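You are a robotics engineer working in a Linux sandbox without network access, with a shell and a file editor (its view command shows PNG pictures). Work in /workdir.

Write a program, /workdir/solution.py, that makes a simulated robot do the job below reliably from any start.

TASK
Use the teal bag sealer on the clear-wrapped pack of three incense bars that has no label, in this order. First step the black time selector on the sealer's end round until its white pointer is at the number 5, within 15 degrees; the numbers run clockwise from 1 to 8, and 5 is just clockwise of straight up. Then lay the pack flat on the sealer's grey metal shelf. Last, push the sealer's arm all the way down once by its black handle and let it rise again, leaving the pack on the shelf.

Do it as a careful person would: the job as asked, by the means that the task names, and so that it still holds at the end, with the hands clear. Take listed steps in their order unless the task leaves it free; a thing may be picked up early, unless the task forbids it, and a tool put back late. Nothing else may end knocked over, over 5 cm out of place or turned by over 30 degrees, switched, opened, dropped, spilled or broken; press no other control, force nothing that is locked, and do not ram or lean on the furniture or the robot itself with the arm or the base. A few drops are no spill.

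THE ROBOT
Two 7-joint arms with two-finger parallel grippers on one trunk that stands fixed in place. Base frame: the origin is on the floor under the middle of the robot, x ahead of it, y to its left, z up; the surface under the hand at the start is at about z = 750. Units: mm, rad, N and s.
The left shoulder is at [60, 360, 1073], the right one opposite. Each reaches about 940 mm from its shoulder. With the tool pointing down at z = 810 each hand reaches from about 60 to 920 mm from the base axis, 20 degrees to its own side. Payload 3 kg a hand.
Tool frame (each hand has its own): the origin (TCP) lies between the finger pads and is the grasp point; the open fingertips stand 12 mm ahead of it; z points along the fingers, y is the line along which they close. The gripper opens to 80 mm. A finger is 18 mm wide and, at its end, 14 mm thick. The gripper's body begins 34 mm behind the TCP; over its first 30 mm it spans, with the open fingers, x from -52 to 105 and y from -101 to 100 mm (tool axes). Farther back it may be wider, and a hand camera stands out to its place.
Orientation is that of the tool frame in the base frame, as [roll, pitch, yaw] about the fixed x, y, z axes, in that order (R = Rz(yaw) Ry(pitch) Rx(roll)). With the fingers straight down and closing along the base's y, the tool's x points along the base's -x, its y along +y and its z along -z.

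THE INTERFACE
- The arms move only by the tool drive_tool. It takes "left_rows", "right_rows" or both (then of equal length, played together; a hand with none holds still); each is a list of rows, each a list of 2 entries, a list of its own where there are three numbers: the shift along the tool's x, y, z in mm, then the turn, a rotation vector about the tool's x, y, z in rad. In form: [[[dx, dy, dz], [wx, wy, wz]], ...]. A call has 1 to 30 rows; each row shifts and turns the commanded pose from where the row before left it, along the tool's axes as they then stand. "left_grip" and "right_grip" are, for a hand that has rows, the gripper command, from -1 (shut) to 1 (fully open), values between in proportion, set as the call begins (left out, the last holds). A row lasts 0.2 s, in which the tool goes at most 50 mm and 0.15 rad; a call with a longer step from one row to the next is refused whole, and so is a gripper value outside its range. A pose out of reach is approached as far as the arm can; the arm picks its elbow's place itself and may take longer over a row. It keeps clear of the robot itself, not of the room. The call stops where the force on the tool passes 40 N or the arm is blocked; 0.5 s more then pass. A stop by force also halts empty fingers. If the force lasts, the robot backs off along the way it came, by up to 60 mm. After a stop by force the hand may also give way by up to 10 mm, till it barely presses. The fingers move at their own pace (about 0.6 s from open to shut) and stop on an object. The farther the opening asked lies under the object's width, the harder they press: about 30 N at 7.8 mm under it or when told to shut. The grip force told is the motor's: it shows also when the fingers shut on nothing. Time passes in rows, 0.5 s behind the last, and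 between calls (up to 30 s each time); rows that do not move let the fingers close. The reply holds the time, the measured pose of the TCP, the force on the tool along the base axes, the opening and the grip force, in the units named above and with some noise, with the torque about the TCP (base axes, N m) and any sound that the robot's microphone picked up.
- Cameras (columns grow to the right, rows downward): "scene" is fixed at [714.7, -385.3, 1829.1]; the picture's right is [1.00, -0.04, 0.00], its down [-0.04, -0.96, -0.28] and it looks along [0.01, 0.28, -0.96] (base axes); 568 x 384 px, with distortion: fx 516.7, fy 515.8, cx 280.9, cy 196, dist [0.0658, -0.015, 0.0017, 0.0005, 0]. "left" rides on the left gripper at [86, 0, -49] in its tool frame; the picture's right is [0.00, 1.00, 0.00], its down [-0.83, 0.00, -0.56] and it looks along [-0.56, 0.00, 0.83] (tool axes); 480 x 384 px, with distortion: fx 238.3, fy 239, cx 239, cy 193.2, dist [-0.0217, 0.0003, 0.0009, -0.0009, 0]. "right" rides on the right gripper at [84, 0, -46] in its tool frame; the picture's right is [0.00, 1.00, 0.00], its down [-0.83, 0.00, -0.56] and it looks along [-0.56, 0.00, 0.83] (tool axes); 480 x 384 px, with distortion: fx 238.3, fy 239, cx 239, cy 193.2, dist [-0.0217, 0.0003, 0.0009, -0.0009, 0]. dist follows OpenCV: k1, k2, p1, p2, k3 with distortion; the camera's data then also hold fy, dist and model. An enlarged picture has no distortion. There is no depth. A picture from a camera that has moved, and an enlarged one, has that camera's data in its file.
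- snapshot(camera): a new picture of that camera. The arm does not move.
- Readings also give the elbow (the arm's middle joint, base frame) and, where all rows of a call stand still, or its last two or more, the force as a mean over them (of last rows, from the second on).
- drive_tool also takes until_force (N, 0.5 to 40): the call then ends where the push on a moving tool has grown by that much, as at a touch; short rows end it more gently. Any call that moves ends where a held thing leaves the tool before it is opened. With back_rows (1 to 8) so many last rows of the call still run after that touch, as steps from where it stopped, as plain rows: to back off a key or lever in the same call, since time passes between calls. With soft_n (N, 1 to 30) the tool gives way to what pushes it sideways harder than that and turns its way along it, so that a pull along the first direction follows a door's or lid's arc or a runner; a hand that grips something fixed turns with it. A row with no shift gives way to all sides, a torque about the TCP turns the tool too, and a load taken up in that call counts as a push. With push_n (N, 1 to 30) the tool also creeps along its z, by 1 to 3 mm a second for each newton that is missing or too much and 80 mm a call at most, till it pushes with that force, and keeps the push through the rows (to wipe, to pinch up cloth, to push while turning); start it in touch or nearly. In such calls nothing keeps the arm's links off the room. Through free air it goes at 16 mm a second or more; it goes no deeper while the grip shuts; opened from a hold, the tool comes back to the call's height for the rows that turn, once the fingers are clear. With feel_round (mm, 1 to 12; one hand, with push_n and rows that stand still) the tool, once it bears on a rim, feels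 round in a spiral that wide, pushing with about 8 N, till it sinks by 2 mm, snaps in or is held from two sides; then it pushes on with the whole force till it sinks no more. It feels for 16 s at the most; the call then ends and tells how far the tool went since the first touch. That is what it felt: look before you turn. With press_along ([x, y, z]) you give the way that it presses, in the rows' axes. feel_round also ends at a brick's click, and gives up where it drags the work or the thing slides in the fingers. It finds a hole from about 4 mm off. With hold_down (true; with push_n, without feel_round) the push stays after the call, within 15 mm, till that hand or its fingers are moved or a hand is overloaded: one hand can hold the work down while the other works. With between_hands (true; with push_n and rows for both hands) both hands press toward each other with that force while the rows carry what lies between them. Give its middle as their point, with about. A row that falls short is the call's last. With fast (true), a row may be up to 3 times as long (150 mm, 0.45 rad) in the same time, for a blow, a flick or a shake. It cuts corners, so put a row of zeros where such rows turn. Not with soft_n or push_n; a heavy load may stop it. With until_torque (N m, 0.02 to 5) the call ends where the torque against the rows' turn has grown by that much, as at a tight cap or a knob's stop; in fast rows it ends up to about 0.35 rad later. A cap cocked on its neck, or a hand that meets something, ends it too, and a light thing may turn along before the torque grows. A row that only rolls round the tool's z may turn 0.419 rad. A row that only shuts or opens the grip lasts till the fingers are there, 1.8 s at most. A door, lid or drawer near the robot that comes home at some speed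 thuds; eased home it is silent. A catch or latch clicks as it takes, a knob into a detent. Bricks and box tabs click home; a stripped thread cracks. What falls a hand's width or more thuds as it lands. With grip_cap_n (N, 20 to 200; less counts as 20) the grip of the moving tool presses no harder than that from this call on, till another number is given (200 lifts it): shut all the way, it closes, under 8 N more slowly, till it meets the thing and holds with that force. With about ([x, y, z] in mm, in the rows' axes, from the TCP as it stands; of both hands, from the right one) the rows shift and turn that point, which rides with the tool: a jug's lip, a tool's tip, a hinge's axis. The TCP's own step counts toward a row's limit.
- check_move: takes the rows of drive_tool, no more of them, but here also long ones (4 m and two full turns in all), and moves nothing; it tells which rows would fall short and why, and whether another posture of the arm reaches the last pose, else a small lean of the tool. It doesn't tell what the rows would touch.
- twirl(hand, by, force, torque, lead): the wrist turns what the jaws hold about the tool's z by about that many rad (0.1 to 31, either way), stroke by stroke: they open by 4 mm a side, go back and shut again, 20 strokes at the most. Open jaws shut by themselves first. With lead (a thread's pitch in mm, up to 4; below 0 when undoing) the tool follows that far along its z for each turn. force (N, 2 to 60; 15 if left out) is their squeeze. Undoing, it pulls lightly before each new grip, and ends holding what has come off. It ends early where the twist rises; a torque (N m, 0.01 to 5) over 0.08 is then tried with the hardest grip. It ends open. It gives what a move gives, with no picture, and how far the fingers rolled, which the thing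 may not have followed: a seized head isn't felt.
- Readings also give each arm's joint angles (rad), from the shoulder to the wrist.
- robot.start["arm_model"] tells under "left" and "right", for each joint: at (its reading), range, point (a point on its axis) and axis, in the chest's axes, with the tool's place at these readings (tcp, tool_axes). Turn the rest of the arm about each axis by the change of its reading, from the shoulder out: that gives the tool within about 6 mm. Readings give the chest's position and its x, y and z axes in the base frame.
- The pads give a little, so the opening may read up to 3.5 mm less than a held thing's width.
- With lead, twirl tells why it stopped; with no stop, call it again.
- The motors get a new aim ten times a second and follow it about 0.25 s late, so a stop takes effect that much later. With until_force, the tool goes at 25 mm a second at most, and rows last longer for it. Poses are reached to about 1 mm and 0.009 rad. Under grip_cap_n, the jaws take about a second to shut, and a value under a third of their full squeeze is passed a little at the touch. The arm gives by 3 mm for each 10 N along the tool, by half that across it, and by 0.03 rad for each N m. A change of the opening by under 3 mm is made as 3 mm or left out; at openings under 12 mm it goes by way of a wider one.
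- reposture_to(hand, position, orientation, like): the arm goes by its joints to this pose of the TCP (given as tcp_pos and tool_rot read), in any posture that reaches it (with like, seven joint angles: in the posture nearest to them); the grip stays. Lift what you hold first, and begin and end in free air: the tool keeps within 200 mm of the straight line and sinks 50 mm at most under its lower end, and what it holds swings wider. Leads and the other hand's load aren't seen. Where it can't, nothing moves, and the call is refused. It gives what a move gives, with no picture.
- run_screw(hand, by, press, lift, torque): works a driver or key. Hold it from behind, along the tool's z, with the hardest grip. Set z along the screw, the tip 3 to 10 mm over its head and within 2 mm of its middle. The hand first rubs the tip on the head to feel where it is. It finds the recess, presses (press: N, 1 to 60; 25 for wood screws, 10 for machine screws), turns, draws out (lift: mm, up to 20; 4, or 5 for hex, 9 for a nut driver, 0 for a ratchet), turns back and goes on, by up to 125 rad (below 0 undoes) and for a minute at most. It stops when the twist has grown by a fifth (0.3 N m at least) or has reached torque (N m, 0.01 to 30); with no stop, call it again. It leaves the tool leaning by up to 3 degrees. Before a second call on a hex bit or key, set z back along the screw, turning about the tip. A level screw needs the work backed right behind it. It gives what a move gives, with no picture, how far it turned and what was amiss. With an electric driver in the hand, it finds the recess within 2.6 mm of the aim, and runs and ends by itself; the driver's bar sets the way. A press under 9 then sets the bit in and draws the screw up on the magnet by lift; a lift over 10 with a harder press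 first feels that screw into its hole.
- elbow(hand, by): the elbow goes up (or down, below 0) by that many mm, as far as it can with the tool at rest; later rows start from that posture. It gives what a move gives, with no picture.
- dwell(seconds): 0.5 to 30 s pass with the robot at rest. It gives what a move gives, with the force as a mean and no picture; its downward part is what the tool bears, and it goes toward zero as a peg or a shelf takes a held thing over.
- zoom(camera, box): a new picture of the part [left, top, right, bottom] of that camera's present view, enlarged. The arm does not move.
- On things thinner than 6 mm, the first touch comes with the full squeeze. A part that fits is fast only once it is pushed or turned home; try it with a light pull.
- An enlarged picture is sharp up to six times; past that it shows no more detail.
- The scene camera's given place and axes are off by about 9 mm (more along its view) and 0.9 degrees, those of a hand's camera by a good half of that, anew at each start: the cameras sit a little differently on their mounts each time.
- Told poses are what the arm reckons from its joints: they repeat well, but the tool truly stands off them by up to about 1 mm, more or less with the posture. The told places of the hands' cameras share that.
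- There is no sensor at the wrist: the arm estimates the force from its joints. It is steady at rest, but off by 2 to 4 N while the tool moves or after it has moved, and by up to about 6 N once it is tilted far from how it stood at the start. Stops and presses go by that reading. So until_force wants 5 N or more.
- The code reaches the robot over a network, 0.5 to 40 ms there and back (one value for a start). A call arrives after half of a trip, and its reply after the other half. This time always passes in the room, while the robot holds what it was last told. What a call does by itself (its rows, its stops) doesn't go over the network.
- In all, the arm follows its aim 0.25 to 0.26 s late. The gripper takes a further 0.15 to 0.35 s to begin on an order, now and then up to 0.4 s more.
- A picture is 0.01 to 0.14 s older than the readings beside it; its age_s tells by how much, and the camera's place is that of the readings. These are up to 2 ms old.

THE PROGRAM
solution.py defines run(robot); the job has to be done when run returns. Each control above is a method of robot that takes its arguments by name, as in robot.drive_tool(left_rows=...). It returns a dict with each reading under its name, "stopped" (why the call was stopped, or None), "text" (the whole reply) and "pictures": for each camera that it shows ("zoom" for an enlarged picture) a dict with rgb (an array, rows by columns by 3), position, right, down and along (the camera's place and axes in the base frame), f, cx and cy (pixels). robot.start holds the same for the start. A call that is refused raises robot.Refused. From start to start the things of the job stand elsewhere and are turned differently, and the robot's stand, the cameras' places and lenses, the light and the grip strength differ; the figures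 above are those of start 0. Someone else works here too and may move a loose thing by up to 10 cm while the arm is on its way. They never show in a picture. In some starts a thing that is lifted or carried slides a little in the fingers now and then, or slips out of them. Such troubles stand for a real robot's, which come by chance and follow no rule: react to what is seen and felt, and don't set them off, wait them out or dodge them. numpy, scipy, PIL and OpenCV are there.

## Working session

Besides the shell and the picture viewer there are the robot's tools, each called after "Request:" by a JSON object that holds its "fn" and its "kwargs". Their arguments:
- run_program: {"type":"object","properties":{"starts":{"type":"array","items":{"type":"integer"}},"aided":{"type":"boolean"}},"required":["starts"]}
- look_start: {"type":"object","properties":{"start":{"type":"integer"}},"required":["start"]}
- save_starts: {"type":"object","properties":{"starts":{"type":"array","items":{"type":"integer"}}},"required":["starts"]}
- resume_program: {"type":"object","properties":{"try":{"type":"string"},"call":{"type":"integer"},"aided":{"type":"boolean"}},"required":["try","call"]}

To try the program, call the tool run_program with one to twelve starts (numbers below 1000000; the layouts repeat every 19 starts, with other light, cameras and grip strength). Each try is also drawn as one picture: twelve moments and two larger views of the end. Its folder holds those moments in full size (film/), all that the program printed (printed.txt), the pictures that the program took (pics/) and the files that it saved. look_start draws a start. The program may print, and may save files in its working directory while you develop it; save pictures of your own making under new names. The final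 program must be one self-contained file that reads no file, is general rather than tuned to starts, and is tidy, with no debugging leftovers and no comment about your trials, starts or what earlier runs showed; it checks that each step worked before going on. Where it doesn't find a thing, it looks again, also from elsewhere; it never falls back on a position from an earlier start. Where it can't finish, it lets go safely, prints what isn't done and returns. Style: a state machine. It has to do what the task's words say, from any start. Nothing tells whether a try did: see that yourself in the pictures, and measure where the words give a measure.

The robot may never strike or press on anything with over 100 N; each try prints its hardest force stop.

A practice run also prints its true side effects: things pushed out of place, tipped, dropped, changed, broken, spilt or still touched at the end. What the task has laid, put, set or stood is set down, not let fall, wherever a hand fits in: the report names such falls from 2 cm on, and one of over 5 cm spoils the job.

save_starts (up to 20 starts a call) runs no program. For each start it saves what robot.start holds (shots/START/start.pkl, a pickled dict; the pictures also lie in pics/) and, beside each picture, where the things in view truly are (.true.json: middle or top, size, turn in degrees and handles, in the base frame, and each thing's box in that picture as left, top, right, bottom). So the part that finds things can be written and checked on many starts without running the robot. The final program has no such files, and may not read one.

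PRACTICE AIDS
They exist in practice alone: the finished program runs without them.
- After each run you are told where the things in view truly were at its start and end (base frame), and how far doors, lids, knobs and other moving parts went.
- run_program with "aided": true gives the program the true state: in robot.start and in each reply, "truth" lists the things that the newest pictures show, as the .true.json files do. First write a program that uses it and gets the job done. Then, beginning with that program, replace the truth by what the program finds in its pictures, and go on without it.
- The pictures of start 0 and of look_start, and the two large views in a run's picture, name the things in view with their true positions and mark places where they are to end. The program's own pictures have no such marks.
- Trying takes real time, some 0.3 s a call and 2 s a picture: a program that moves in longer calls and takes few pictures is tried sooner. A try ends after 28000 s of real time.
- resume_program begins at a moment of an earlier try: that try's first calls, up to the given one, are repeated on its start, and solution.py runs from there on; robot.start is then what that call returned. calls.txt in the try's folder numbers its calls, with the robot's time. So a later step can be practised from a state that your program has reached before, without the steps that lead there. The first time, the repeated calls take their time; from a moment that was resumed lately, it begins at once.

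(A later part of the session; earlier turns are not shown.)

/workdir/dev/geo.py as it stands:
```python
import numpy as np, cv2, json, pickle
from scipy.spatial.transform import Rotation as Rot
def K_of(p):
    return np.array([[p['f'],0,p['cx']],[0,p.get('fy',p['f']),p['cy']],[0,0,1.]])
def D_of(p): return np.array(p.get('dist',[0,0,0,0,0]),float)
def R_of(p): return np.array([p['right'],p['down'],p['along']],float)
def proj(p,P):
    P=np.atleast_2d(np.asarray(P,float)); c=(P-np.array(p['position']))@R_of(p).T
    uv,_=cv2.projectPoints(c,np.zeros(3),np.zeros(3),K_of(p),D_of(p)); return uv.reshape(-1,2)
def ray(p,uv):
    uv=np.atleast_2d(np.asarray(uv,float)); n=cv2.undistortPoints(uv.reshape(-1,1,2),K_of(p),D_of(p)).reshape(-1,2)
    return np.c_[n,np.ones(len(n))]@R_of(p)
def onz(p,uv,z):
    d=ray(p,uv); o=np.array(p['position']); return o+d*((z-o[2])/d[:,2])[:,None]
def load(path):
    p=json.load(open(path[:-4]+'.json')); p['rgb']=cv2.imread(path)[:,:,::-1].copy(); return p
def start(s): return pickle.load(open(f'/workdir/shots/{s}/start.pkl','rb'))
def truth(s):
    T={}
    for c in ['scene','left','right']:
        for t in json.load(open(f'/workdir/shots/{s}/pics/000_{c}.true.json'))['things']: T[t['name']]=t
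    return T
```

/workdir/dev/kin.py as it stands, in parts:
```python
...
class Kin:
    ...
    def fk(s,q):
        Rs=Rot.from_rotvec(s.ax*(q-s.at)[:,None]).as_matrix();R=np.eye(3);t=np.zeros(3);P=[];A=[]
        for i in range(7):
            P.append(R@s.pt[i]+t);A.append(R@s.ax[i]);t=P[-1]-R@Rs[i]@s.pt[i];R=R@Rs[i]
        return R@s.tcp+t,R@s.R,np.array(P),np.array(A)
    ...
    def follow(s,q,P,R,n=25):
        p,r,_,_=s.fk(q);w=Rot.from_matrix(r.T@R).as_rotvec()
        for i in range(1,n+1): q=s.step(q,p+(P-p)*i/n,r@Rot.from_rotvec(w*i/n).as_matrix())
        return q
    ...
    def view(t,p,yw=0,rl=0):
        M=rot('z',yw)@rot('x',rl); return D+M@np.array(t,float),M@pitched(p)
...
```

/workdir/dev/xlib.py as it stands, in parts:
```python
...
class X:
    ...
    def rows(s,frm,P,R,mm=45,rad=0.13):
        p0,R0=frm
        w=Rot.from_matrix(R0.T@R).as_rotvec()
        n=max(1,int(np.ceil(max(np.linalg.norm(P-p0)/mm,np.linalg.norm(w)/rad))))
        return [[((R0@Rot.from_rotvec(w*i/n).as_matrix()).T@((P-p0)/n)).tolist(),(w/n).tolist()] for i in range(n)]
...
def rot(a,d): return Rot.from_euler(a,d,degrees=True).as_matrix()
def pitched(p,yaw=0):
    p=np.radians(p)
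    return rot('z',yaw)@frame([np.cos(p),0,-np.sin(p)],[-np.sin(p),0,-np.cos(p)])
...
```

View /workdir/dev/m.png

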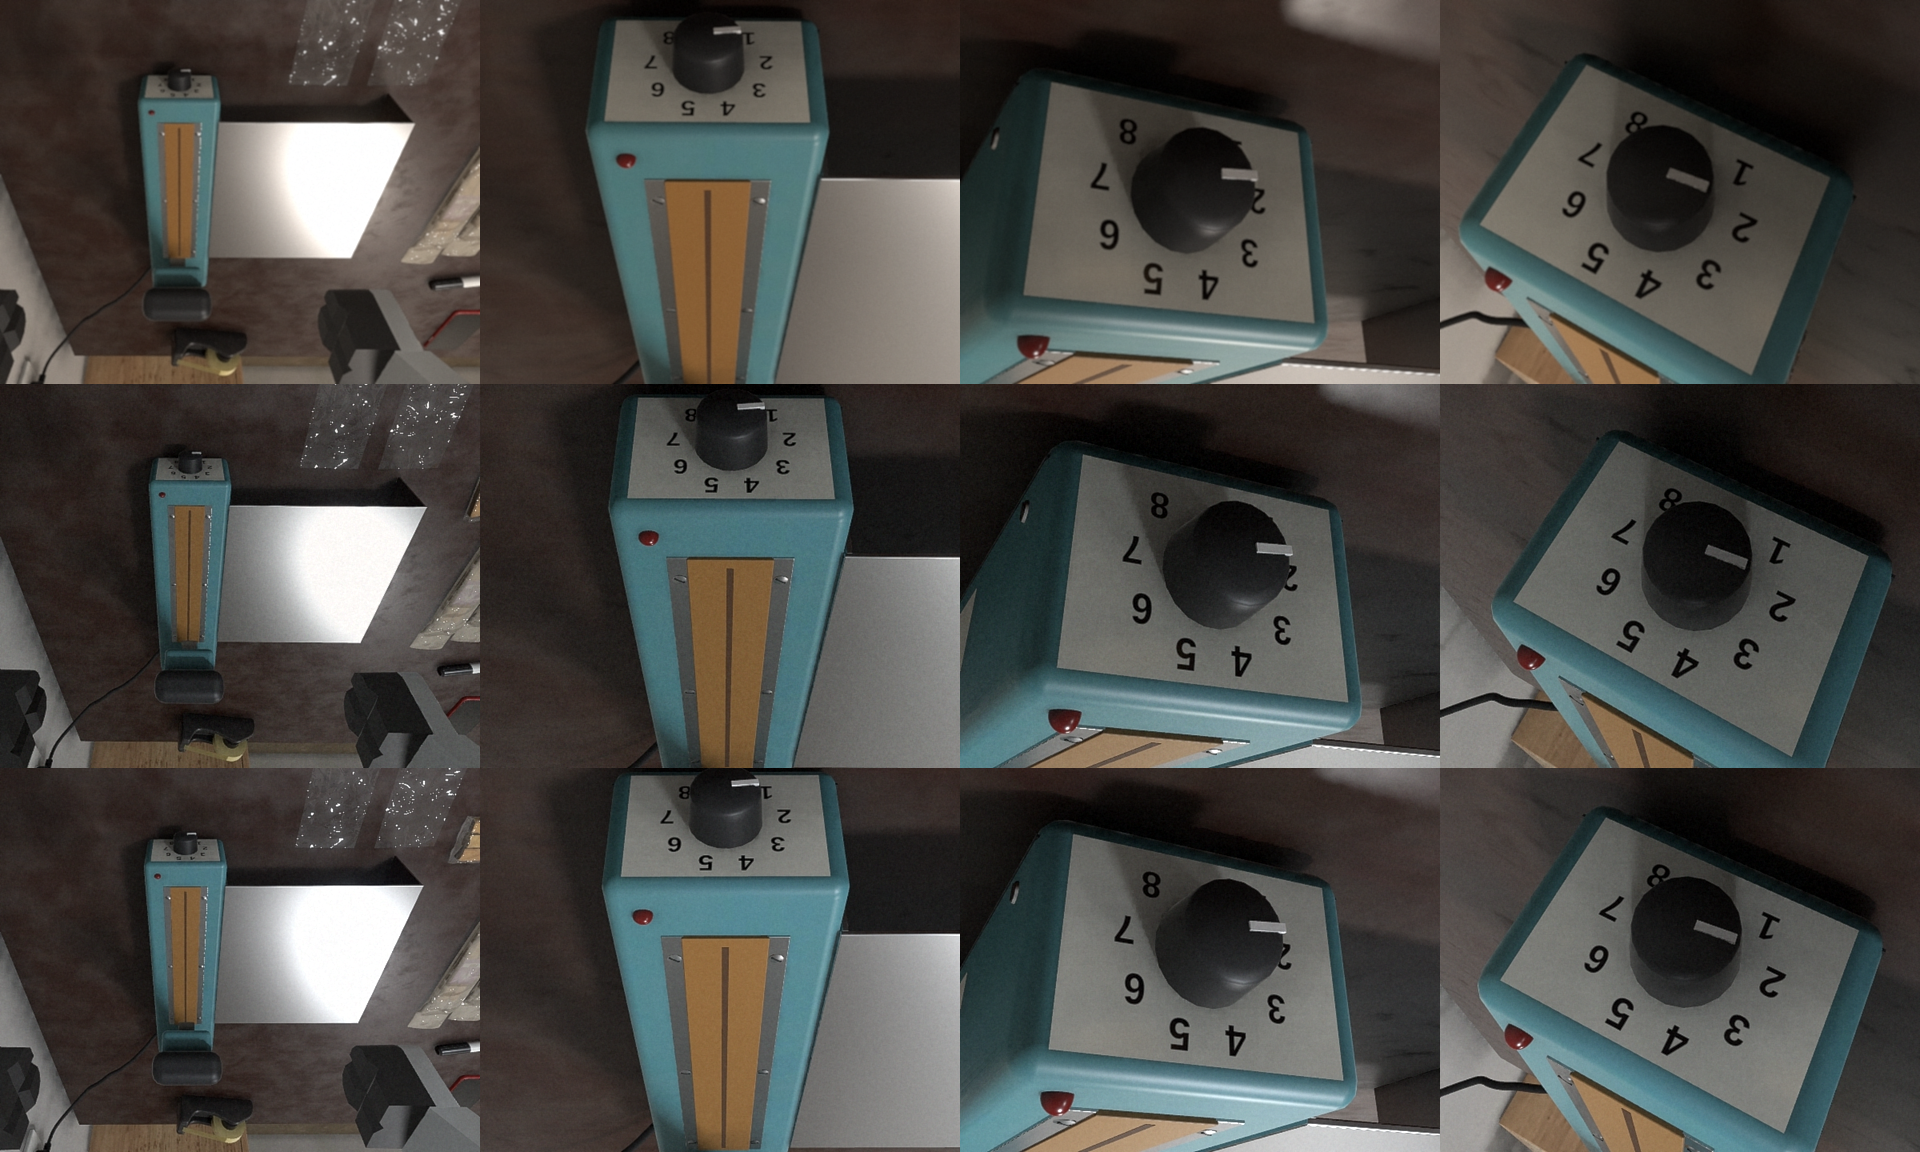

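```bash
cd /workdir/dev; cat > p_head.py <<'EOF'
"""Set the bag sealer's time selector to 5, lay the unlabelled pack on its shelf, press its arm once.

Lengths are in mm. The sealer's frame has its origin where the knob's axis leaves the number plate,
x along the sealer toward its hinge, y toward the shelf and z up.
"""
from collections import namedtuple
from itertools import product

import cv2
import numpy as np
from scipy.optimize import least_squares
from scipy.spatial.transform import Rotation

EOF
cat > p_geom.py <<'EOF'
# ---------------------------------------------------------------- geometry

UP = np.array([0.0, 0.0, 1.0])


class Pose(namedtuple("Pose", "p R")):
    """A frame: its origin p and its axes as the columns of R."""

    def at(self, local):
        return np.asarray(local, float) @ self.R.T + self.p

    def local(self, points):
        return (np.asarray(points, float) - self.p) @ self.R

    def __mul__(self, other):
        return Pose(self.at(other.p), self.R @ other.R)

    def shifted(self, by):
        return Pose(self.p + np.asarray(by, float), self.R)

    def inverse(self):
        return Pose(-self.p @ self.R, self.R.T)

    @property
    def yaw(self):
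        return np.degrees(np.arctan2(self.R[1, 0], self.R[0, 0]))


def turn(axis, degrees):
    c, s = np.cos(np.radians(degrees)), np.sin(np.radians(degrees))
    i, j = {"x": (1, 2), "y": (2, 0), "z": (0, 1)}[axis]
    R = np.eye(3)
    R[i, i], R[i, j], R[j, i], R[j, j] = c, -s, s, c
    return R


def upright(p, yaw=0.0):
    return Pose(np.array(p, float), turn("z", yaw))


def hand_down(p, yaw=0.0, lean=0.0):
    """Tool pose with the fingers down, leaning toward `yaw`, and the camera on the side behind."""
    return Pose(np.array(p, float), turn("z", yaw) @ turn("y", 180 - lean))


def rotvec(R):
    return Rotation.from_matrix(R).as_rotvec()


def rotmat(vector):
    return Rotation.from_rotvec(vector).as_matrix()


def wrap(degrees, period=360.0):
    return (degrees + period / 2) % period - period / 2


def corners(xs, ys, zs):
    return np.array(list(product(xs, ys, zs)), float)


EOF
cat > p_view.py <<'EOF'
# ---------------------------------------------------------------- pictures

class View:
    """A picture and its camera. `fix` corrects the told camera: a shift and a turn in its own axes."""

    def __init__(self, picture, fix=None):
        self.picture = picture
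        self.rgb = np.asarray(picture["rgb"])
        self.size = np.array(self.rgb.shape[1::-1])
        self.focal = np.array([picture["f"], picture.get("fy", picture["f"])], float)
        self.middle = np.array([picture["cx"], picture["cy"]], float)
        self.dist = np.array(picture.get("dist", np.zeros(5)), float)
        axes = np.array([picture[k] for k in ("right", "down", "along")], float).T
        self.eye = Pose(np.array(picture["position"], float), axes)
        if fix is not None:
            self.eye = self.eye * Pose(fix[:3], rotmat(fix[3:]))

    def project(self, points):
        """Pixels of points; those behind or far beside the camera land outside the picture."""
        c = self.eye.local(points)
        depth = np.maximum(c[..., 2], np.hypot(c[..., 0], c[..., 1]) / 2 + 1e-6)
        x, y = c[..., 0] / depth, c[..., 1] / depth
        k1, k2, p1, p2, k3 = self.dist
        r2 = np.minimum(x * x + y * y, 2.0)
        radial = 1 + r2 * (k1 + r2 * (k2 + r2 * k3))
        u = x * radial + 2 * p1 * x * y + p2 * (r2 + 2 * x * x)
        v = y * radial + 2 * p2 * x * y + p1 * (r2 + 2 * y * y)
        return np.stack([u, v], -1) * self.focal + self.middle

    def on_level(self, pixels, z):
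        """Where the rays through these pixels meet the level plane at height z."""
        flat = ((np.asarray(pixels, float) - self.middle) / self.focal).reshape(-1, 1, 2)
        flat = cv2.undistortPoints(flat, np.eye(3), self.dist).reshape(-1, 2)
        rays = np.c_[flat, np.ones(len(flat))] @ self.eye.R.T
        return self.eye.p + rays * ((z - self.eye.p[2]) / np.minimum(rays[:, 2:], -1e-3))

    def sample(self, points):
        """Colours at a grid of points, and which of them lie in the picture."""
        uv = self.project(points).astype(np.float32)
        inside = np.all((uv >= 0) & (uv <= self.size - 1), axis=-1)
        rgb = cv2.remap(self.rgb, uv, None, cv2.INTER_LINEAR, borderMode=cv2.BORDER_REPLICATE)
        return rgb.astype(np.float32), inside


def grid(half_u, half_v, step):
    """Coordinates of a raster about zero: u along its columns, v along its rows."""
    u, v = (np.arange(-round(h / step), round(h / step) + 1) * step for h in (half_u, half_v))
    return np.meshgrid(u, v)


def blur(image, sigma):
    return cv2.GaussianBlur(np.asarray(image, np.float32), (0, 0), sigma)


def ramp(x, low, high):
    return np.clip((x - low) / (high - low), 0, 1)


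def tealness(rgb):
    r, g, b = np.moveaxis(np.log(blur(rgb, 0.8) + 10), -1, 0)
    return ramp(np.minimum(g, b + 0.1) - r, 0.14, 0.30) * ramp(np.abs(g - b), 0.40, 0.25)


EOF
cat > p_plate.py <<'EOF'
PLATE_HALF = (33.0, 23.0)
KNOB_RADIUS, KNOB_LENGTH = 12.0, 16.5


def on_face(sealer, y, z, x=0.0):
    return sealer.at(np.stack(np.broadcast_arrays(x, y, z), -1))


def fit_line(along, across):
    """Slope and offset of the line that most points agree with, and the share that do."""
    i, j = np.triu_indices(len(along), 3)
    slopes = (across[j] - across[i]) / (along[j] - along[i])
    offsets = across[i] - slopes * along[i]
    near = np.abs(slopes[:, None] * along + offsets[:, None] - across) < 0.35
    best = near[np.argmax(near.sum(1))]
    return np.polyfit(along[best], across[best], 1), best.mean()


def find_plate(view, sealer):
    """Pixels of the number plate's corners, in the order of PLATE_CORNERS, or None."""
    step = 0.5
    y, z = grid(85, 70, step)
    rgb, inside = view.sample(on_face(sealer, y, z))
    teal = (tealness(rgb) * inside).astype(np.float32)
    best = (0.55, None, None)
    for scale in np.arange(0.82, 1.2, 0.04):
        half = scale * np.array(PLATE_HALF)
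        u, v = grid(half[0] + 4, half[1] + 4, step)
        depth = np.minimum(half[0] - np.abs(u), half[1] - np.abs(v))
        frame, rim = depth < -0.5, (depth > 0.5) & (depth < 6)
        kernel = (frame / frame.sum() - rim / rim.sum()).astype(np.float32)
        _, score, _, (col, row) = cv2.minMaxLoc(cv2.filter2D(teal, -1, kernel, borderType=cv2.BORDER_CONSTANT))
        if score > best[0]:
            best = (score, np.array([y[row, col], z[row, col]]), half)
    _, centre, half = best
    if centre is None:
        return None

    edges = {}
    for axis, sign in product((0, 1), (-1, 1)):
        depth, along = grid(5, 0.85 * half[1 - axis], 0.1)
        across = centre[axis] + sign * (half[axis] + depth)
        along = centre[1 - axis] + along
        rgb, inside = view.sample(on_face(sealer, *((across, along) if axis == 0 else (along, across))))
        green = cv2.GaussianBlur(rgb[..., 1:].mean(-1) - rgb[..., 0], (0, 0), 4, sigmaY=6)
        rise = (np.gradient(green, axis=1) * inside)[::12]
        peak = rise.argmax(1)
        line, share = fit_line(along[::12, 0], across[0, peak])
        if share < 0.45:
            return None
        edges[axis, sign] = line
    found = []
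    for side, end in product((-1, 1), repeat=2):
        (a, b), (c, d) = edges[0, side], edges[1, end]
        found.append(np.linalg.solve([[1, -a], [-c, 1]], [b, d]))
    return view.project(on_face(sealer, *np.transpose(found)))


PLATE_CORNERS = corners([0], [-PLATE_HALF[0], PLATE_HALF[0]], [-PLATE_HALF[1], PLATE_HALF[1]])
EOF
cat > t1.py <<'EOF'
import pickle
exec(''.join(open(f'/workdir/dev/p_{n}.py').read() for n in ('head','geom','view','plate')))
np.set_printoptions(precision=2,suppress=True,linewidth=200)
runs=[]
for s in (9,14,7):
    P=pickle.load(open(f'/workdir/runs/006_start{s}/pics.pkl','rb'));d={t:p for t,p,_ in P};T=P[0][2]['sealer time dial']
    yaw=np.degrees(np.arctan2(T['axis'][1],T['axis'][0])); S=upright(T['pivot'],yaw)
    obs=[]
    for t in ('Az','Bz','C0z','C1z','C2z','C3z','Ez'):
        c=find_plate(View(d[t]),S); print(s,t,None if c is None else (c-View(d[t]).project(S.at(PLATE_CORNERS))).ravel())
        if c is not None and t not in('Az',): obs.append((d[t],c))
    def res(x):
        Sx=upright(x[:3],x[3]);C=corners([0],[-x[10],x[10]],[x[12]-x[11],x[12]+x[11]]);r=[]
        for p,c in obs:
            v=View(p,x[4:10]);r.append((v.project(Sx.at(C))-c).ravel()*np.linalg.norm(v.eye.p-Sx.p)/p['f']/0.3)
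        return np.r_[np.concatenate(r),x[4:7]/10,x[7:10]/0.02,x[12]/0.001]
    o=least_squares(res,np.r_[S.p,yaw,np.zeros(6),33,23,0],x_scale=np.r_[1,1,1,1,1,1,1,.01,.01,.01,1,1,1])
    x=o.x;print('pose err',S.local(x[:3]),x[3]-yaw,'fix',x[4:7],np.degrees(x[7:10]),'plate',x[10:],'rms',np.sqrt(np.mean(o.fun[:-7]**2))*0.3)
    print('sd',np.sqrt(np.diag(np.linalg.inv(o.jac.T@o.jac))))
    pickle.dump(x,open(f'fix{s}.pkl','wb'))
EOF
python3 t1.py
```

```text
9 Az None
9 Bz [-13.15   2.79 -14.5    5.49 -11.38   3.83 -12.62   6.06]
9 C0z [-19.9    6.96 -22.97  11.9  -16.     5.9  -18.51   9.06]
9 C1z None
9 C2z [-17.19   8.3  -19.29  12.54 -14.63   7.75 -16.51  11.46]
9 C3z [-19.26   4.21 -22.35   6.54 -20.02   5.79 -23.78   7.86]
9 Ez None
pose err [ 0.52 -1.12  1.67] -0.3511681133065231 fix [ 2.83 -1.87 -0.67] [-0.47  0.09  0.05] plate [33.29 23.25 -0.  ] rms 0.029344069696278285
sd [0.42 0.29 0.3  0.8  1.78 1.02 0.79 0.   0.01 0.01 0.18 0.12 0.  ]
14 Az None
14 Bz [ 9.22 -5.29  9.02 -4.19 11.6  -3.74 11.83 -2.81]
14 C0z [12.26 -3.23 12.77 -0.1  13.73 -0.56 14.96  2.14]
14 C1z [10.98 -3.64 11.05 -1.29 15.74 -2.75 17.29  0.66]
14 C2z [10.62 -3.82 11.28 -0.56 14.15 -2.74 16.25  0.73]
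14 C3z [12.1  -1.14 11.12  0.59 15.92  2.29 15.31  5.12]
14 Ez [10.81 -2.81 12.65 -0.09 15.56 -1.37 15.55  2.61]
pose err [-0.06  0.95 -0.23] 0.7339380964210704 fix [-3.65 -0.13  2.12] [-0.25  0.36 -0.75] plate [33.08 23.06 -0.  ] rms 0.10041637022915059
sd [0.25 0.25 0.29 0.69 1.49 0.85 0.69 0.   0.01 0.01 0.17 0.11 0.  ]
7 Az None
7 Bz [  0.36 -12.13   0.85  -9.31   5.69 -12.07   6.94  -9.87]
7 C0z [ 1.07 -8.95  0.81  0.14  9.22 -6.96 12.01 -0.24]
7 C1z [-2.59 -5.69 -2.26  0.54  5.51 -8.18  8.58 -0.65]
7 C2z [ 3.96 -7.41  6.12 -0.09 12.1  -8.96 16.79 -2.97]
7 C3z [-1.33 -8.79 -4.52 -3.46  7.04 -6.18  6.02  1.02]
7 Ez [-4.27 -6.6  -4.05  1.21  5.99 -7.57  7.24  0.15]
pose err [-1.3   0.06  2.28] -0.21509992719362453 fix [0.14 2.25 2.88] [-0.43 -0.32  0.29] plate [33.16 23.14 -0.  ] rms 0.3589901592122382
sd [0.24 0.26 0.29 0.7  1.5  0.84 0.7  0.   0.01 0.01 0.17 0.11 0.  ]
```

```bash
cd /workdir/dev; cat > t2.py <<'EOF'
import pickle
exec(''.join(open(f'/workdir/dev/p_{n}.py').read() for n in ('head','geom','view','plate')))
rows=[]
for s,tags in ((9,('C1z','Ez')),(7,('C2z','C3z'))):
    P=pickle.load(open(f'/workdir/runs/006_start{s}/pics.pkl','rb'));d={t:p for t,p,_ in P};T=P[0][2]['sealer time dial']
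    yaw=np.degrees(np.arctan2(T['axis'][1],T['axis'][0])); S=upright(T['pivot'],yaw)
    row=[]
    for t in tags:
        v=View(d[t]);c=find_plate(v,S);im=v.rgb[:,:,::-1].copy()
        if c is not None:
            for q in c: cv2.circle(im,tuple(int(round(a)) for a in q),3,(0,0,255),1)
        r,g,b=np.moveaxis(np.log(blur(v.rgb,0.8)+10),-1,0)
        row+=[im,cv2.applyColorMap(np.clip((np.minimum(g,b+.1)-r+0.3)*255,0,255).astype(np.uint8),cv2.COLORMAP_JET)]
    rows.append(np.hstack(row))
cv2.imwrite('m.png',np.vstack(rows))
EOF
python3 t2.py
```

```text
(no output)
```

View /workdir/dev/m.png

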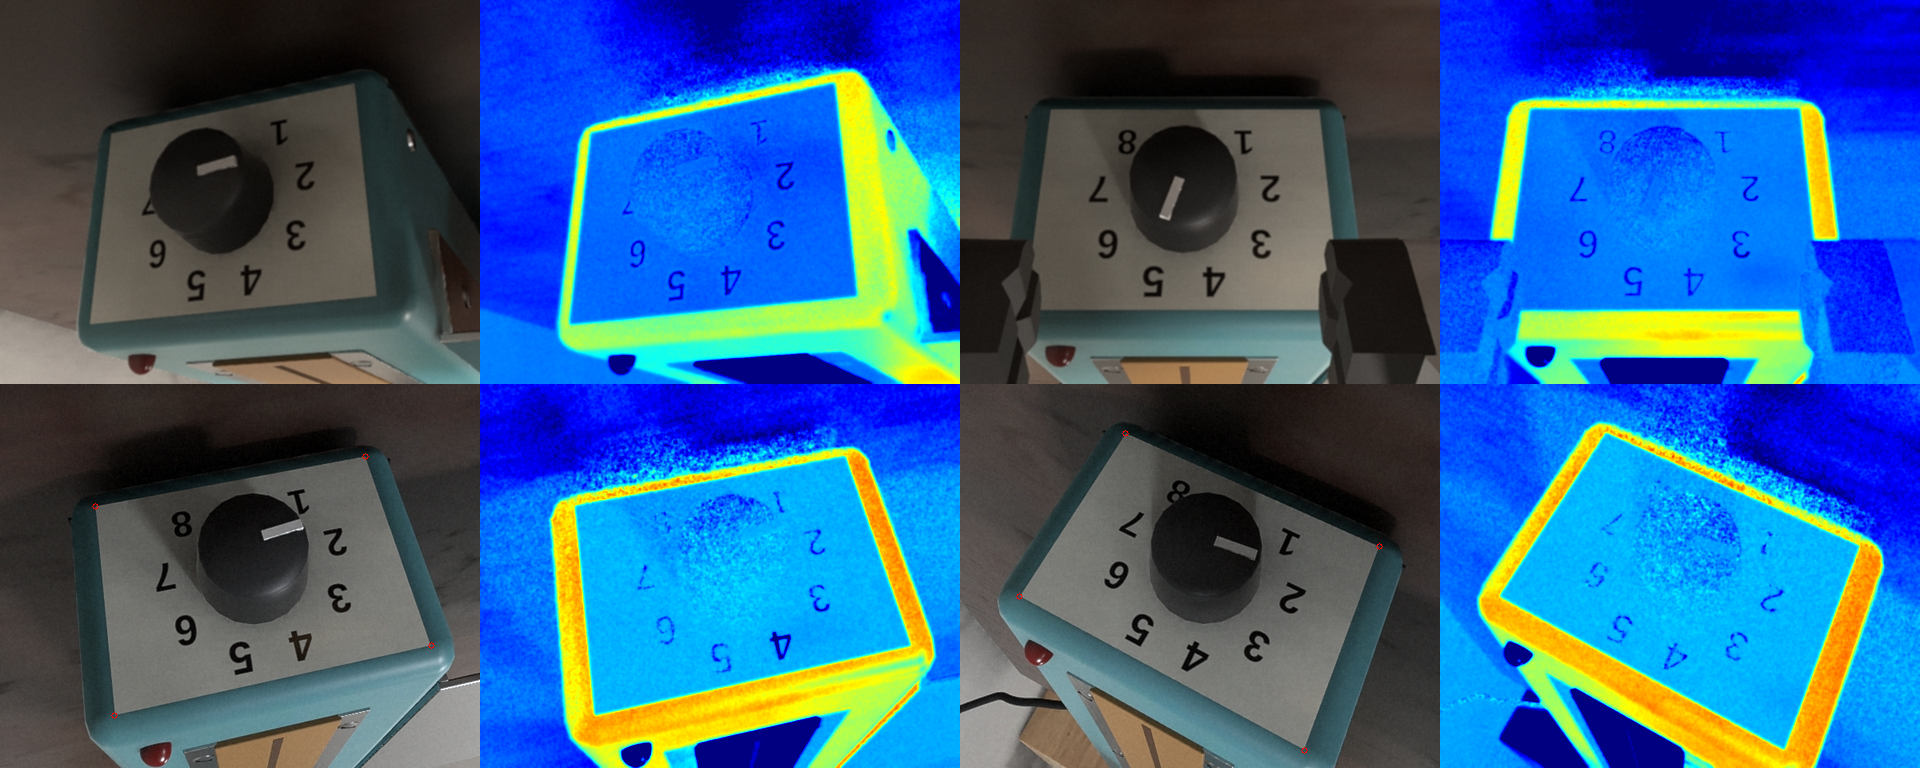

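```bash
cd /workdir/dev; cat > t3.py <<'EOF'
import pickle
from geo import start,truth
exec(''.join(open(f'/workdir/dev/p_{n}.py').read() for n in ('head','geom','view','plate')))
np.set_printoptions(precision=2,suppress=True,linewidth=200)
def L(rgb): return np.log(rgb+10)
def ch(l): return np.stack([l[...,1]-l[...,0],l[...,2]-l[...,1],l.mean(-1)],-1)
out={k:[] for k in ('white','teal','pack','bag','table','tape')}
for s in range(19):
    st=start(s);T=truth(s);d=T['sealer time dial'];S=upright(d['pivot'],np.degrees(np.arctan2(d['axis'][1],d['axis'][0])));pk=T['unlabelled incense pack']
    for c,p in st['pictures'].items():
        v=View(p);l=L(blur(v.rgb,0.8));C=ch(l).reshape(-1,3);mx=v.rgb.max(-1).ravel()
        br=(C[:,2]>np.percentile(C[:,2],70))&(mx<250);w=np.median(C[br],0)
        def med(P,key,pc):
            rgb,ins=v.sample(P)
            if ins.mean()<0.9: return np.full(3,np.nan)
            a=ch(L(blur(rgb,1.0))).reshape(-1,3);k=key(a);return np.median(a[k>=np.percentile(k,pc)],0)-w
        u,q=grid(150,50,2);teal=med(S.at(np.stack([u+160,q,u*0+29],-1)),lambda a:a[:,0],70)
        u,q=grid(35,90,2);pack=med(upright(pk['centre'],pk['yaw']).at(np.stack([u,q,u*0+6],-1)),lambda a:-a[:,0]-a[:,1],70)
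        u,q=grid(80,60,2);bag=med(S.at(np.stack([u+200,q+430,u*0-20],-1)),lambda a:a[:,2],60)
        u,q=grid(30,30,2);tab=med(S.at(np.stack([u-100,q,u*0-33],-1)),lambda a:a[:,2],0)
        u,q=grid(60,60,2);tape=med(S.at(np.stack([u-163,q+439,u*0+15],-1)),lambda a:a[:,2],85)
        for k,a in zip(out,(w,teal,pack,bag,tab,tape)): out[k].append(a)
for k,a in out.items():
    a=np.array(a);print(k,np.isfinite(a[:,0]).sum());print(np.nanpercentile(a,[0,5,25,50,75,95,100],axis=0).T)
EOF
python3 t3.py
```

```text
white 57
[[-0.11 -0.1  -0.07 -0.03 -0.    0.02  0.07]
 [-0.15 -0.13 -0.07 -0.05 -0.02  0.01  0.02]
 [ 4.76  4.85  4.93  4.99  5.05  5.13  5.17]]
teal 54
[[ 0.29  0.3   0.34  0.38  0.4   0.42  0.44]
 [ 0.03  0.04  0.06  0.06  0.07  0.1   0.12]
 [-0.86 -0.69 -0.56 -0.47 -0.37 -0.29 -0.12]]
pack 51
[[-0.19 -0.18 -0.17 -0.16 -0.15 -0.14 -0.13]
 [-0.3  -0.28 -0.27 -0.26 -0.25 -0.23 -0.22]
 [-0.44 -0.24 -0.12 -0.08 -0.03  0.04  0.12]]
bag 50
[[-0.06 -0.05 -0.05 -0.04 -0.03 -0.02 -0.01]
 [-0.09 -0.07 -0.06 -0.05 -0.04 -0.02 -0.01]
 [-0.3  -0.03  0.02  0.06  0.1   0.18  0.23]]
table 55
[[-0.18 -0.17 -0.15 -0.14 -0.12 -0.09 -0.03]
 [-0.08 -0.06 -0.05 -0.04 -0.02 -0.01  0.02]
 [-1.71 -1.23 -1.12 -1.02 -0.97 -0.89 -0.42]]
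tape 33
[[-0.09 -0.08 -0.06 -0.02  0.02  0.05  0.11]
 [-0.21 -0.18 -0.13 -0.03  0.04  0.11  0.12]
 [-0.3  -0.09  0.01  0.15  0.24  0.48  0.51]]
```

```bash
cd /workdir/dev; cat > t4.py <<'EOF'
import pickle
exec(''.join(open(f'/workdir/dev/p_{n}.py').read() for n in ('head','geom','view','plate')))
from m1 import grid as gr
s=14
P=pickle.load(open(f'/workdir/runs/006_start{s}/pics.pkl','rb'));d={t:p for t,p,_ in P};x=pickle.load(open(f'fix{s}.pkl','rb'));S=upright(x[:3],x[3]);fix=x[4:10]
def top(t,z,cx,cy,hx,hy,k,step):
    u,v=grid(hx,hy,1/k);rgb,_=View(d[t],fix).sample(S.at(np.stack([u+cx,v+cy,u*0+z],-1)));return gr(np.clip(rgb[:,:,::-1]*1.3,0,255).astype(np.uint8)[:-1,:-1].copy(),k,step,cx,cy)
a=top('Az',29,160,100,200,175,2.4,20);b=top('Bz',29,50,0,80,70,6,10)
rows=[np.hstack([a,b])]
r=[]
for s2,t in ((9,'P200'),(14,'P70'),(7,'P120'),(7,'P300')):
    P=pickle.load(open(f'/workdir/runs/006_start{s2}/pics.pkl','rb'));p,T=[(p,T) for tt,p,T in P if tt==t][0];pk=T['unlabelled incense pack'];fx=pickle.load(open(f'fix{s2}.pkl','rb'))[4:10]
    u,v=grid(80,110,1/3);rgb,_=View(p,fx).sample(upright(pk['centre'],pk['yaw']).at(np.stack([u,v,u*0+5],-1)));r.append(gr(rgb[:,:,::-1].astype(np.uint8)[:-1,:-1].copy(),3,20))
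rows.append(np.hstack(r));cv2.imwrite('m.png',np.vstack(rows))
EOF
python3 t4.py
```

```text
(no output)
```

View /workdir/dev/m.png

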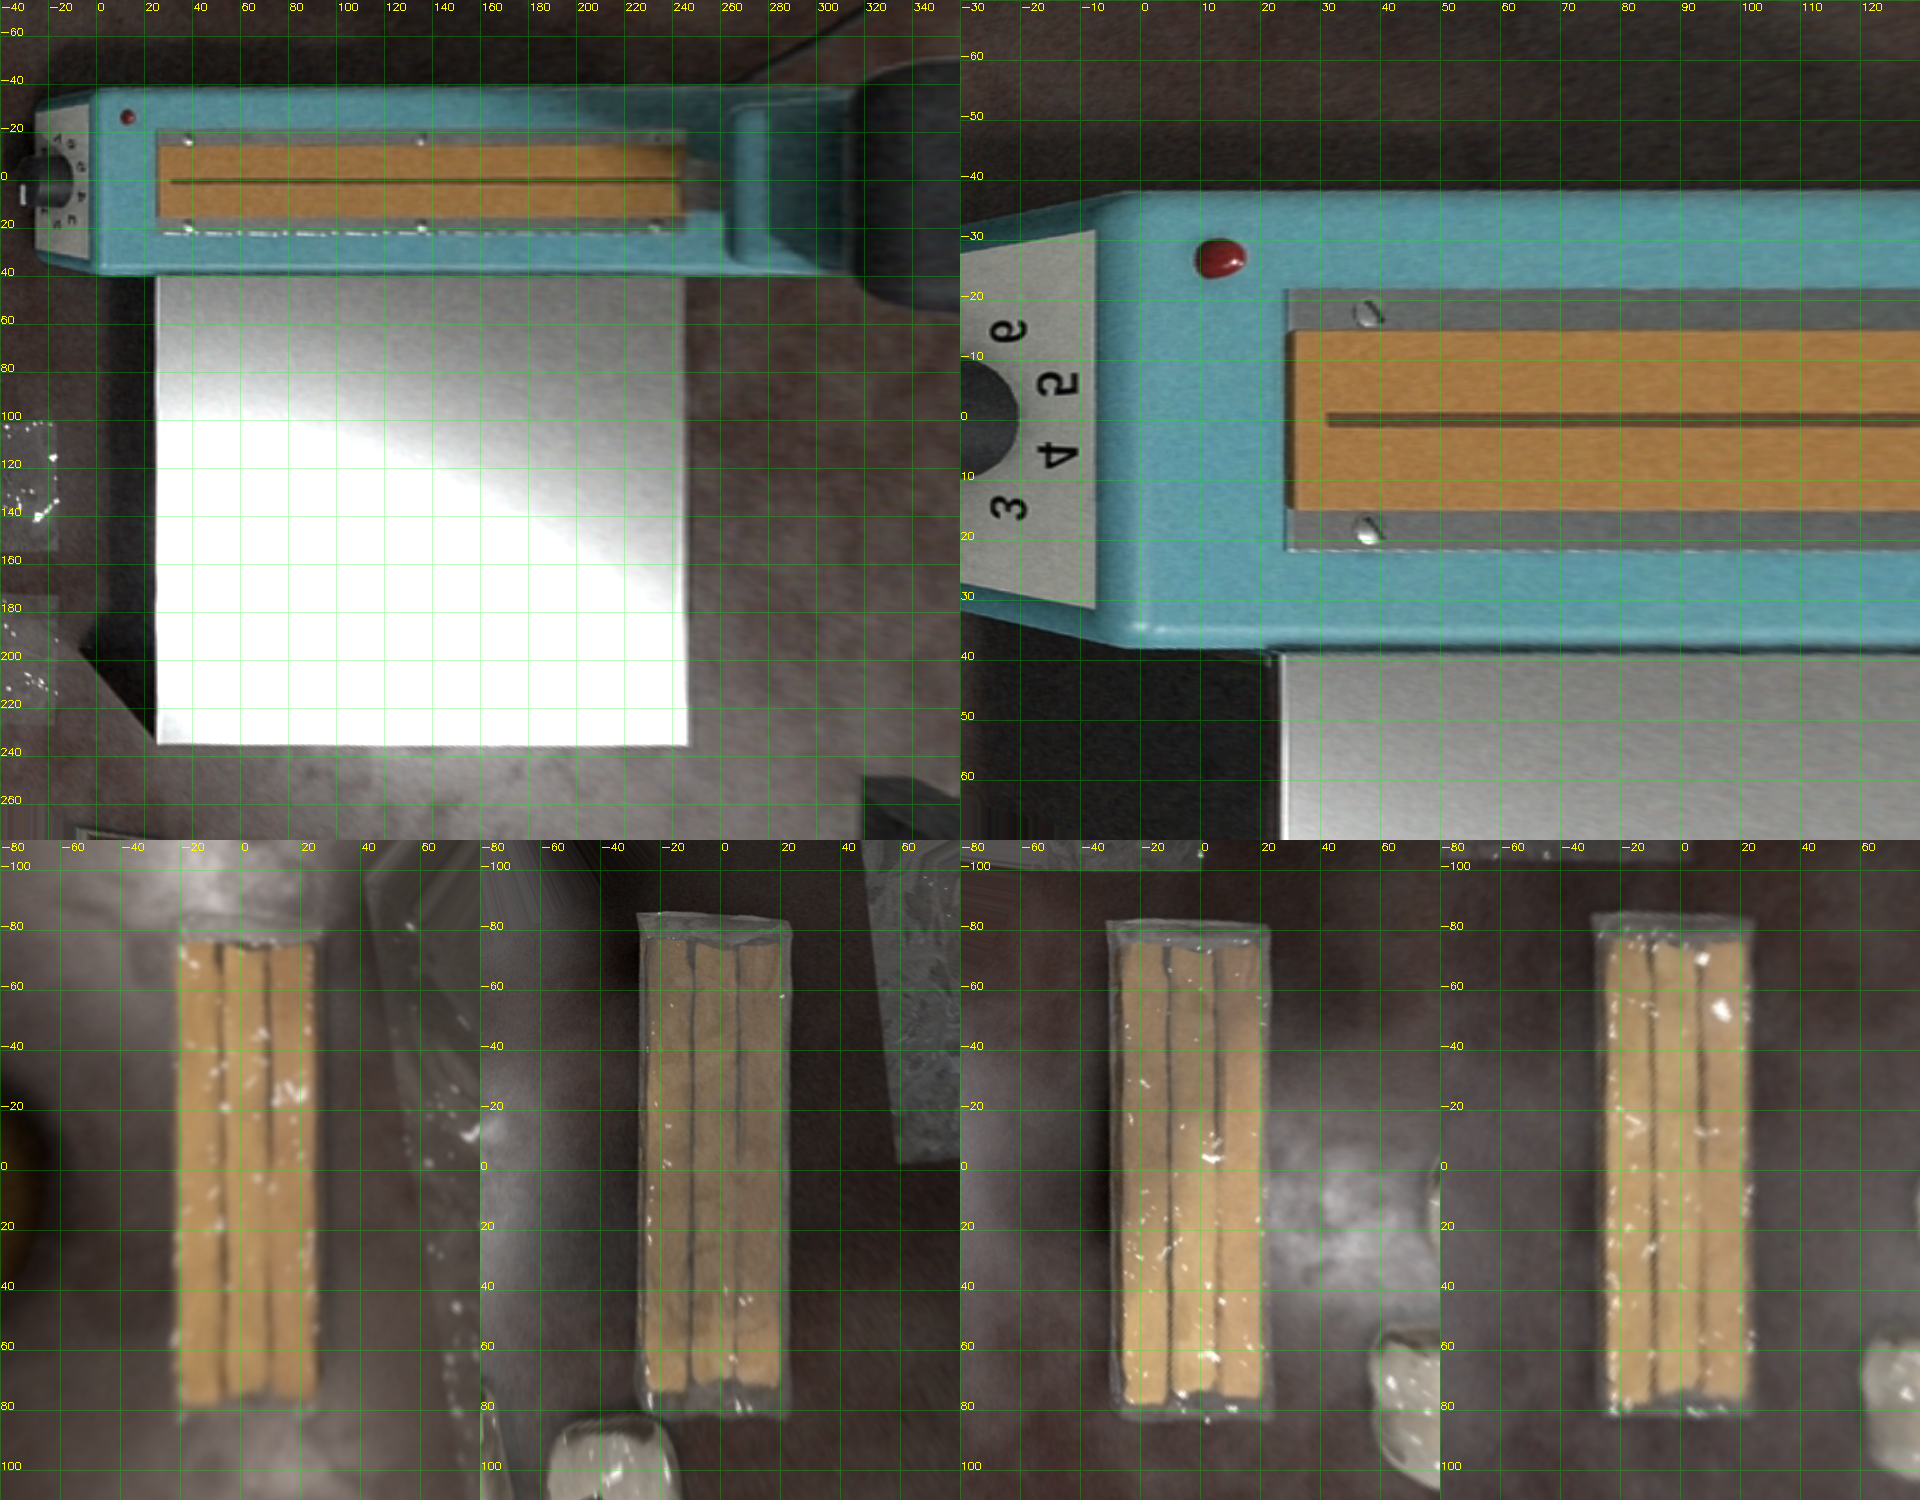

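```bash
cd /workdir/dev; cat > t5.py <<'EOF'
from kin import *
import sys
st=start(0);k=Kin(st,'right')
def natural(P,R):
    d=P[:2]-[60,-360];q=np.array([np.arctan2(d[1],d[0]),0.2,0,1.9,0,1.0,0])
    return k.follow(q,P,R,10)
def sim(D,seq):
    def view(t,p,yw=0,rl=0):
        M=rot('z',yw)@rot('x',rl); return D+M@np.array(t,float),M@pitched(p)
    q=natural(*view(*seq[0]));m=dict(el=1e9,wr=1e9,lim=9,err=0,wx=-1e9);wall=D[1]-245
    for s in seq[1:]:
        P,R=view(*s);p,r,_,_=k.fk(q);w=Rot.from_matrix(r.T@R).as_rotvec();n=int(max(np.linalg.norm(P-p)/15,np.linalg.norm(w)/0.05))+1
        for i in range(1,n+1):
            q=k.step(q,p+(P-p)*i/n,r@Rot.from_rotvec(w*i/n).as_matrix());pp,_,pts,_=k.fk(q)
            m['el']=min(m['el'],pts[3,1]-wall);m['wr']=min(m['wr'],pts[4,1]-wall);m['lim']=min(m['lim'],np.min(np.minimum(q-k.lo,k.hi-q)));m['wx']=max(m['wx'],pts[4,0]-D[0])
        m['err']=max(m['err'],np.linalg.norm(pp-P))
    return {a:round(float(b),2) for a,b in m.items()},q
def strokes(P,a,b):
    s=[([-42,0,2],P,0,a)]
    for i in range(3): s+=[([-17.5,0,2],P,0,t) for t in np.linspace(a,b,5)]+([([-21.5,0,2],P,0,t) for t in np.linspace(b,a,5)] if i<2 else [])
    return s+[([-60,0,40],P,0,0)]
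opts={'yawfirst':[([-90,0,300],85),([-80,0,150],72),([-60,0,40],72,25,0),([-60,0,40],72,-25,0),([-60,0,40],72,0,12),([-60,0,40],72,0,-25)]+strokes(72,-25,14),
 'rollfirst':[([-90,0,300],85),([-80,0,150],72),([-60,0,40],72,0,-25),([-60,0,40],72,25,0),([-60,0,40],72,0,14),([-60,0,40],72,-25,-10)]+strokes(72,-25,14),
 'straight':[([-90,0,300],85),([-80,0,150],72),([-60,0,40],72,0,0),([-60,0,40],72,20,14),([-60,0,40],72,-20,-25)]+strokes(72,-25,14)}
for name,seq in opts.items():
    print(name)
    for x,y in [(550,-310),(550,-360),(600,-310),(600,-360),(650,-310),(650,-360),(700,-360),(750,-310),(750,-360)]:
        print(x,y,*sim(np.array([x,y,783.]),seq))
EOF
python3 t5.py
```

```text
yawfirst
550 -310 {'el': 102.65, 'wr': 221.42, 'lim': 0.0, 'err': 10.06, 'wx': -76.12} [ 0.01  0.34  0.35  2.45  1.89 -0.22 -1.6 ]
550 -360 {'el': 136.77, 'wr': 243.52, 'lim': 0.08, 'err': 0.0, 'wx': -85.89} [ 0.26  0.27 -0.02  2.56  1.59 -0.07 -1.36]
600 -310 {'el': 138.36, 'wr': 224.49, 'lim': 0.33, 'err': 0.0, 'wx': -140.29} [ 0.38  0.32 -0.12  2.56  0.77 -0.07 -0.5 ]
600 -360 {'el': 176.05, 'wr': 244.97, 'lim': 0.31, 'err': 0.0, 'wx': -126.37} [ 0.14  0.31  0.01  2.56  0.84 -0.07 -0.69]
650 -310 {'el': 142.54, 'wr': 210.75, 'lim': 0.48, 'err': 0.0, 'wx': -159.55} [ 0.3   0.39 -0.14  2.45  0.32 -0.01 -0.14]
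650 -360 {'el': 174.55, 'wr': 232.19, 'lim': 0.47, 'err': 0.0, 'wx': -151.96} [ 0.13  0.38 -0.06  2.46  0.42 -0.01 -0.33]
700 -360 {'el': 177.1, 'wr': 217.97, 'lim': 0.64, 'err': 0.0, 'wx': -159.04} [ 0.08  0.46 -0.06  2.3   0.19  0.07 -0.15]
750 -310 {'el': 155.5, 'wr': 199.46, 'lim': 0.72, 'err': 0.0, 'wx': -158.48} [ 0.17  0.56 -0.08  2.11  0.06  0.16  0.05]
750 -360 {'el': 183.67, 'wr': 211.13, 'lim': 0.73, 'err': 0.0, 'wx': -161.31} [ 0.05  0.55 -0.04  2.12  0.1   0.15 -0.07]
rollfirst
550 -310 {'el': 107.27, 'wr': 121.91, 'lim': 0.17, 'err': 0.0, 'wx': -127.98} [ 0.45  0.25 -0.44  2.74 -0.58 -0.17  0.63]
550 -360 {'el': 114.08, 'wr': 135.16, 'lim': 0.16, 'err': 0.0, 'wx': -135.55} [ 0.19  0.25 -0.35  2.73 -0.75 -0.19  0.63]
600 -310 {'el': 98.97, 'wr': 141.5, 'lim': 0.33, 'err': 0.0, 'wx': -122.49} [ 0.16  0.31 -0.16  2.58 -0.63 -0.08  0.64]
600 -360 {'el': 112.98, 'wr': 153.63, 'lim': 0.31, 'err': 0.0, 'wx': -126.88} [-0.1   0.31 -0.04  2.58 -0.72 -0.08  0.59]
650 -310 {'el': 100.65, 'wr': 156.57, 'lim': 0.48, 'err': 0.0, 'wx': -131.03} [ 0.04  0.38 -0.01  2.44 -0.48  0.    0.5 ]
650 -360 {'el': 118.18, 'wr': 167.25, 'lim': 0.47, 'err': 0.0, 'wx': -133.68} [-0.17  0.39  0.08  2.45 -0.52 -0.    0.42]
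700 -360 {'el': 131.55, 'wr': 179.6, 'lim': 0.64, 'err': 0.0, 'wx': -144.01} [-0.16  0.47  0.11  2.29 -0.36  0.08  0.28]
750 -310 {'el': 125.21, 'wr': 179.37, 'lim': 0.72, 'err': 0.0, 'wx': -148.43} [ 0.01  0.56  0.04  2.11 -0.23  0.17  0.27]
750 -360 {'el': 148.92, 'wr': 188.72, 'lim': 0.74, 'err': 0.0, 'wx': -151.19} [-0.12  0.56  0.1   2.12 -0.24  0.16  0.18]
straight
550 -310 {'el': 1.71, 'wr': 109.54, 'lim': 0.17, 'err': 0.0, 'wx': -79.55} [-0.44  0.28  0.33  2.57 -1.59  0.05  1.45]
550 -360 {'el': 58.95, 'wr': 139.13, 'lim': 0.16, 'err': 0.0, 'wx': -133.08} [ 0.2   0.26 -0.38  2.71 -0.87 -0.19  0.73]
600 -310 {'el': 31.41, 'wr': 132.93, 'lim': 0.33, 'err': 0.0, 'wx': -106.53} [ 0.07  0.32 -0.11  2.55 -0.85 -0.06  0.83]
600 -360 {'el': 85.29, 'wr': 164.04, 'lim': 0.31, 'err': 0.0, 'wx': -141.98} [-0.06  0.31 -0.05  2.6  -0.57 -0.09  0.46]
650 -310 {'el': 61.22, 'wr': 154.46, 'lim': 0.48, 'err': 0.0, 'wx': -131.27} [ 0.04  0.38 -0.02  2.44 -0.47  0.    0.5 ]
650 -360 {'el': 107.03, 'wr': 174.3, 'lim': 0.47, 'err': 0.0, 'wx': -146.0} [-0.12  0.38  0.05  2.46 -0.37 -0.01  0.3 ]
700 -360 {'el': 123.48, 'wr': 177.6, 'lim': 0.64, 'err': 0.0, 'wx': -150.16} [-0.11  0.46  0.07  2.3  -0.25  0.07  0.2 ]
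750 -310 {'el': 100.4, 'wr': 168.04, 'lim': 0.73, 'err': 0.0, 'wx': -149.64} [ 0.03  0.56  0.03  2.11 -0.2   0.16  0.25]
750 -360 {'el': 136.07, 'wr': 177.49, 'lim': 0.73, 'err': 0.0, 'wx': -153.85} [-0.09  0.56  0.07  2.12 -0.17  0.16  0.13]
```

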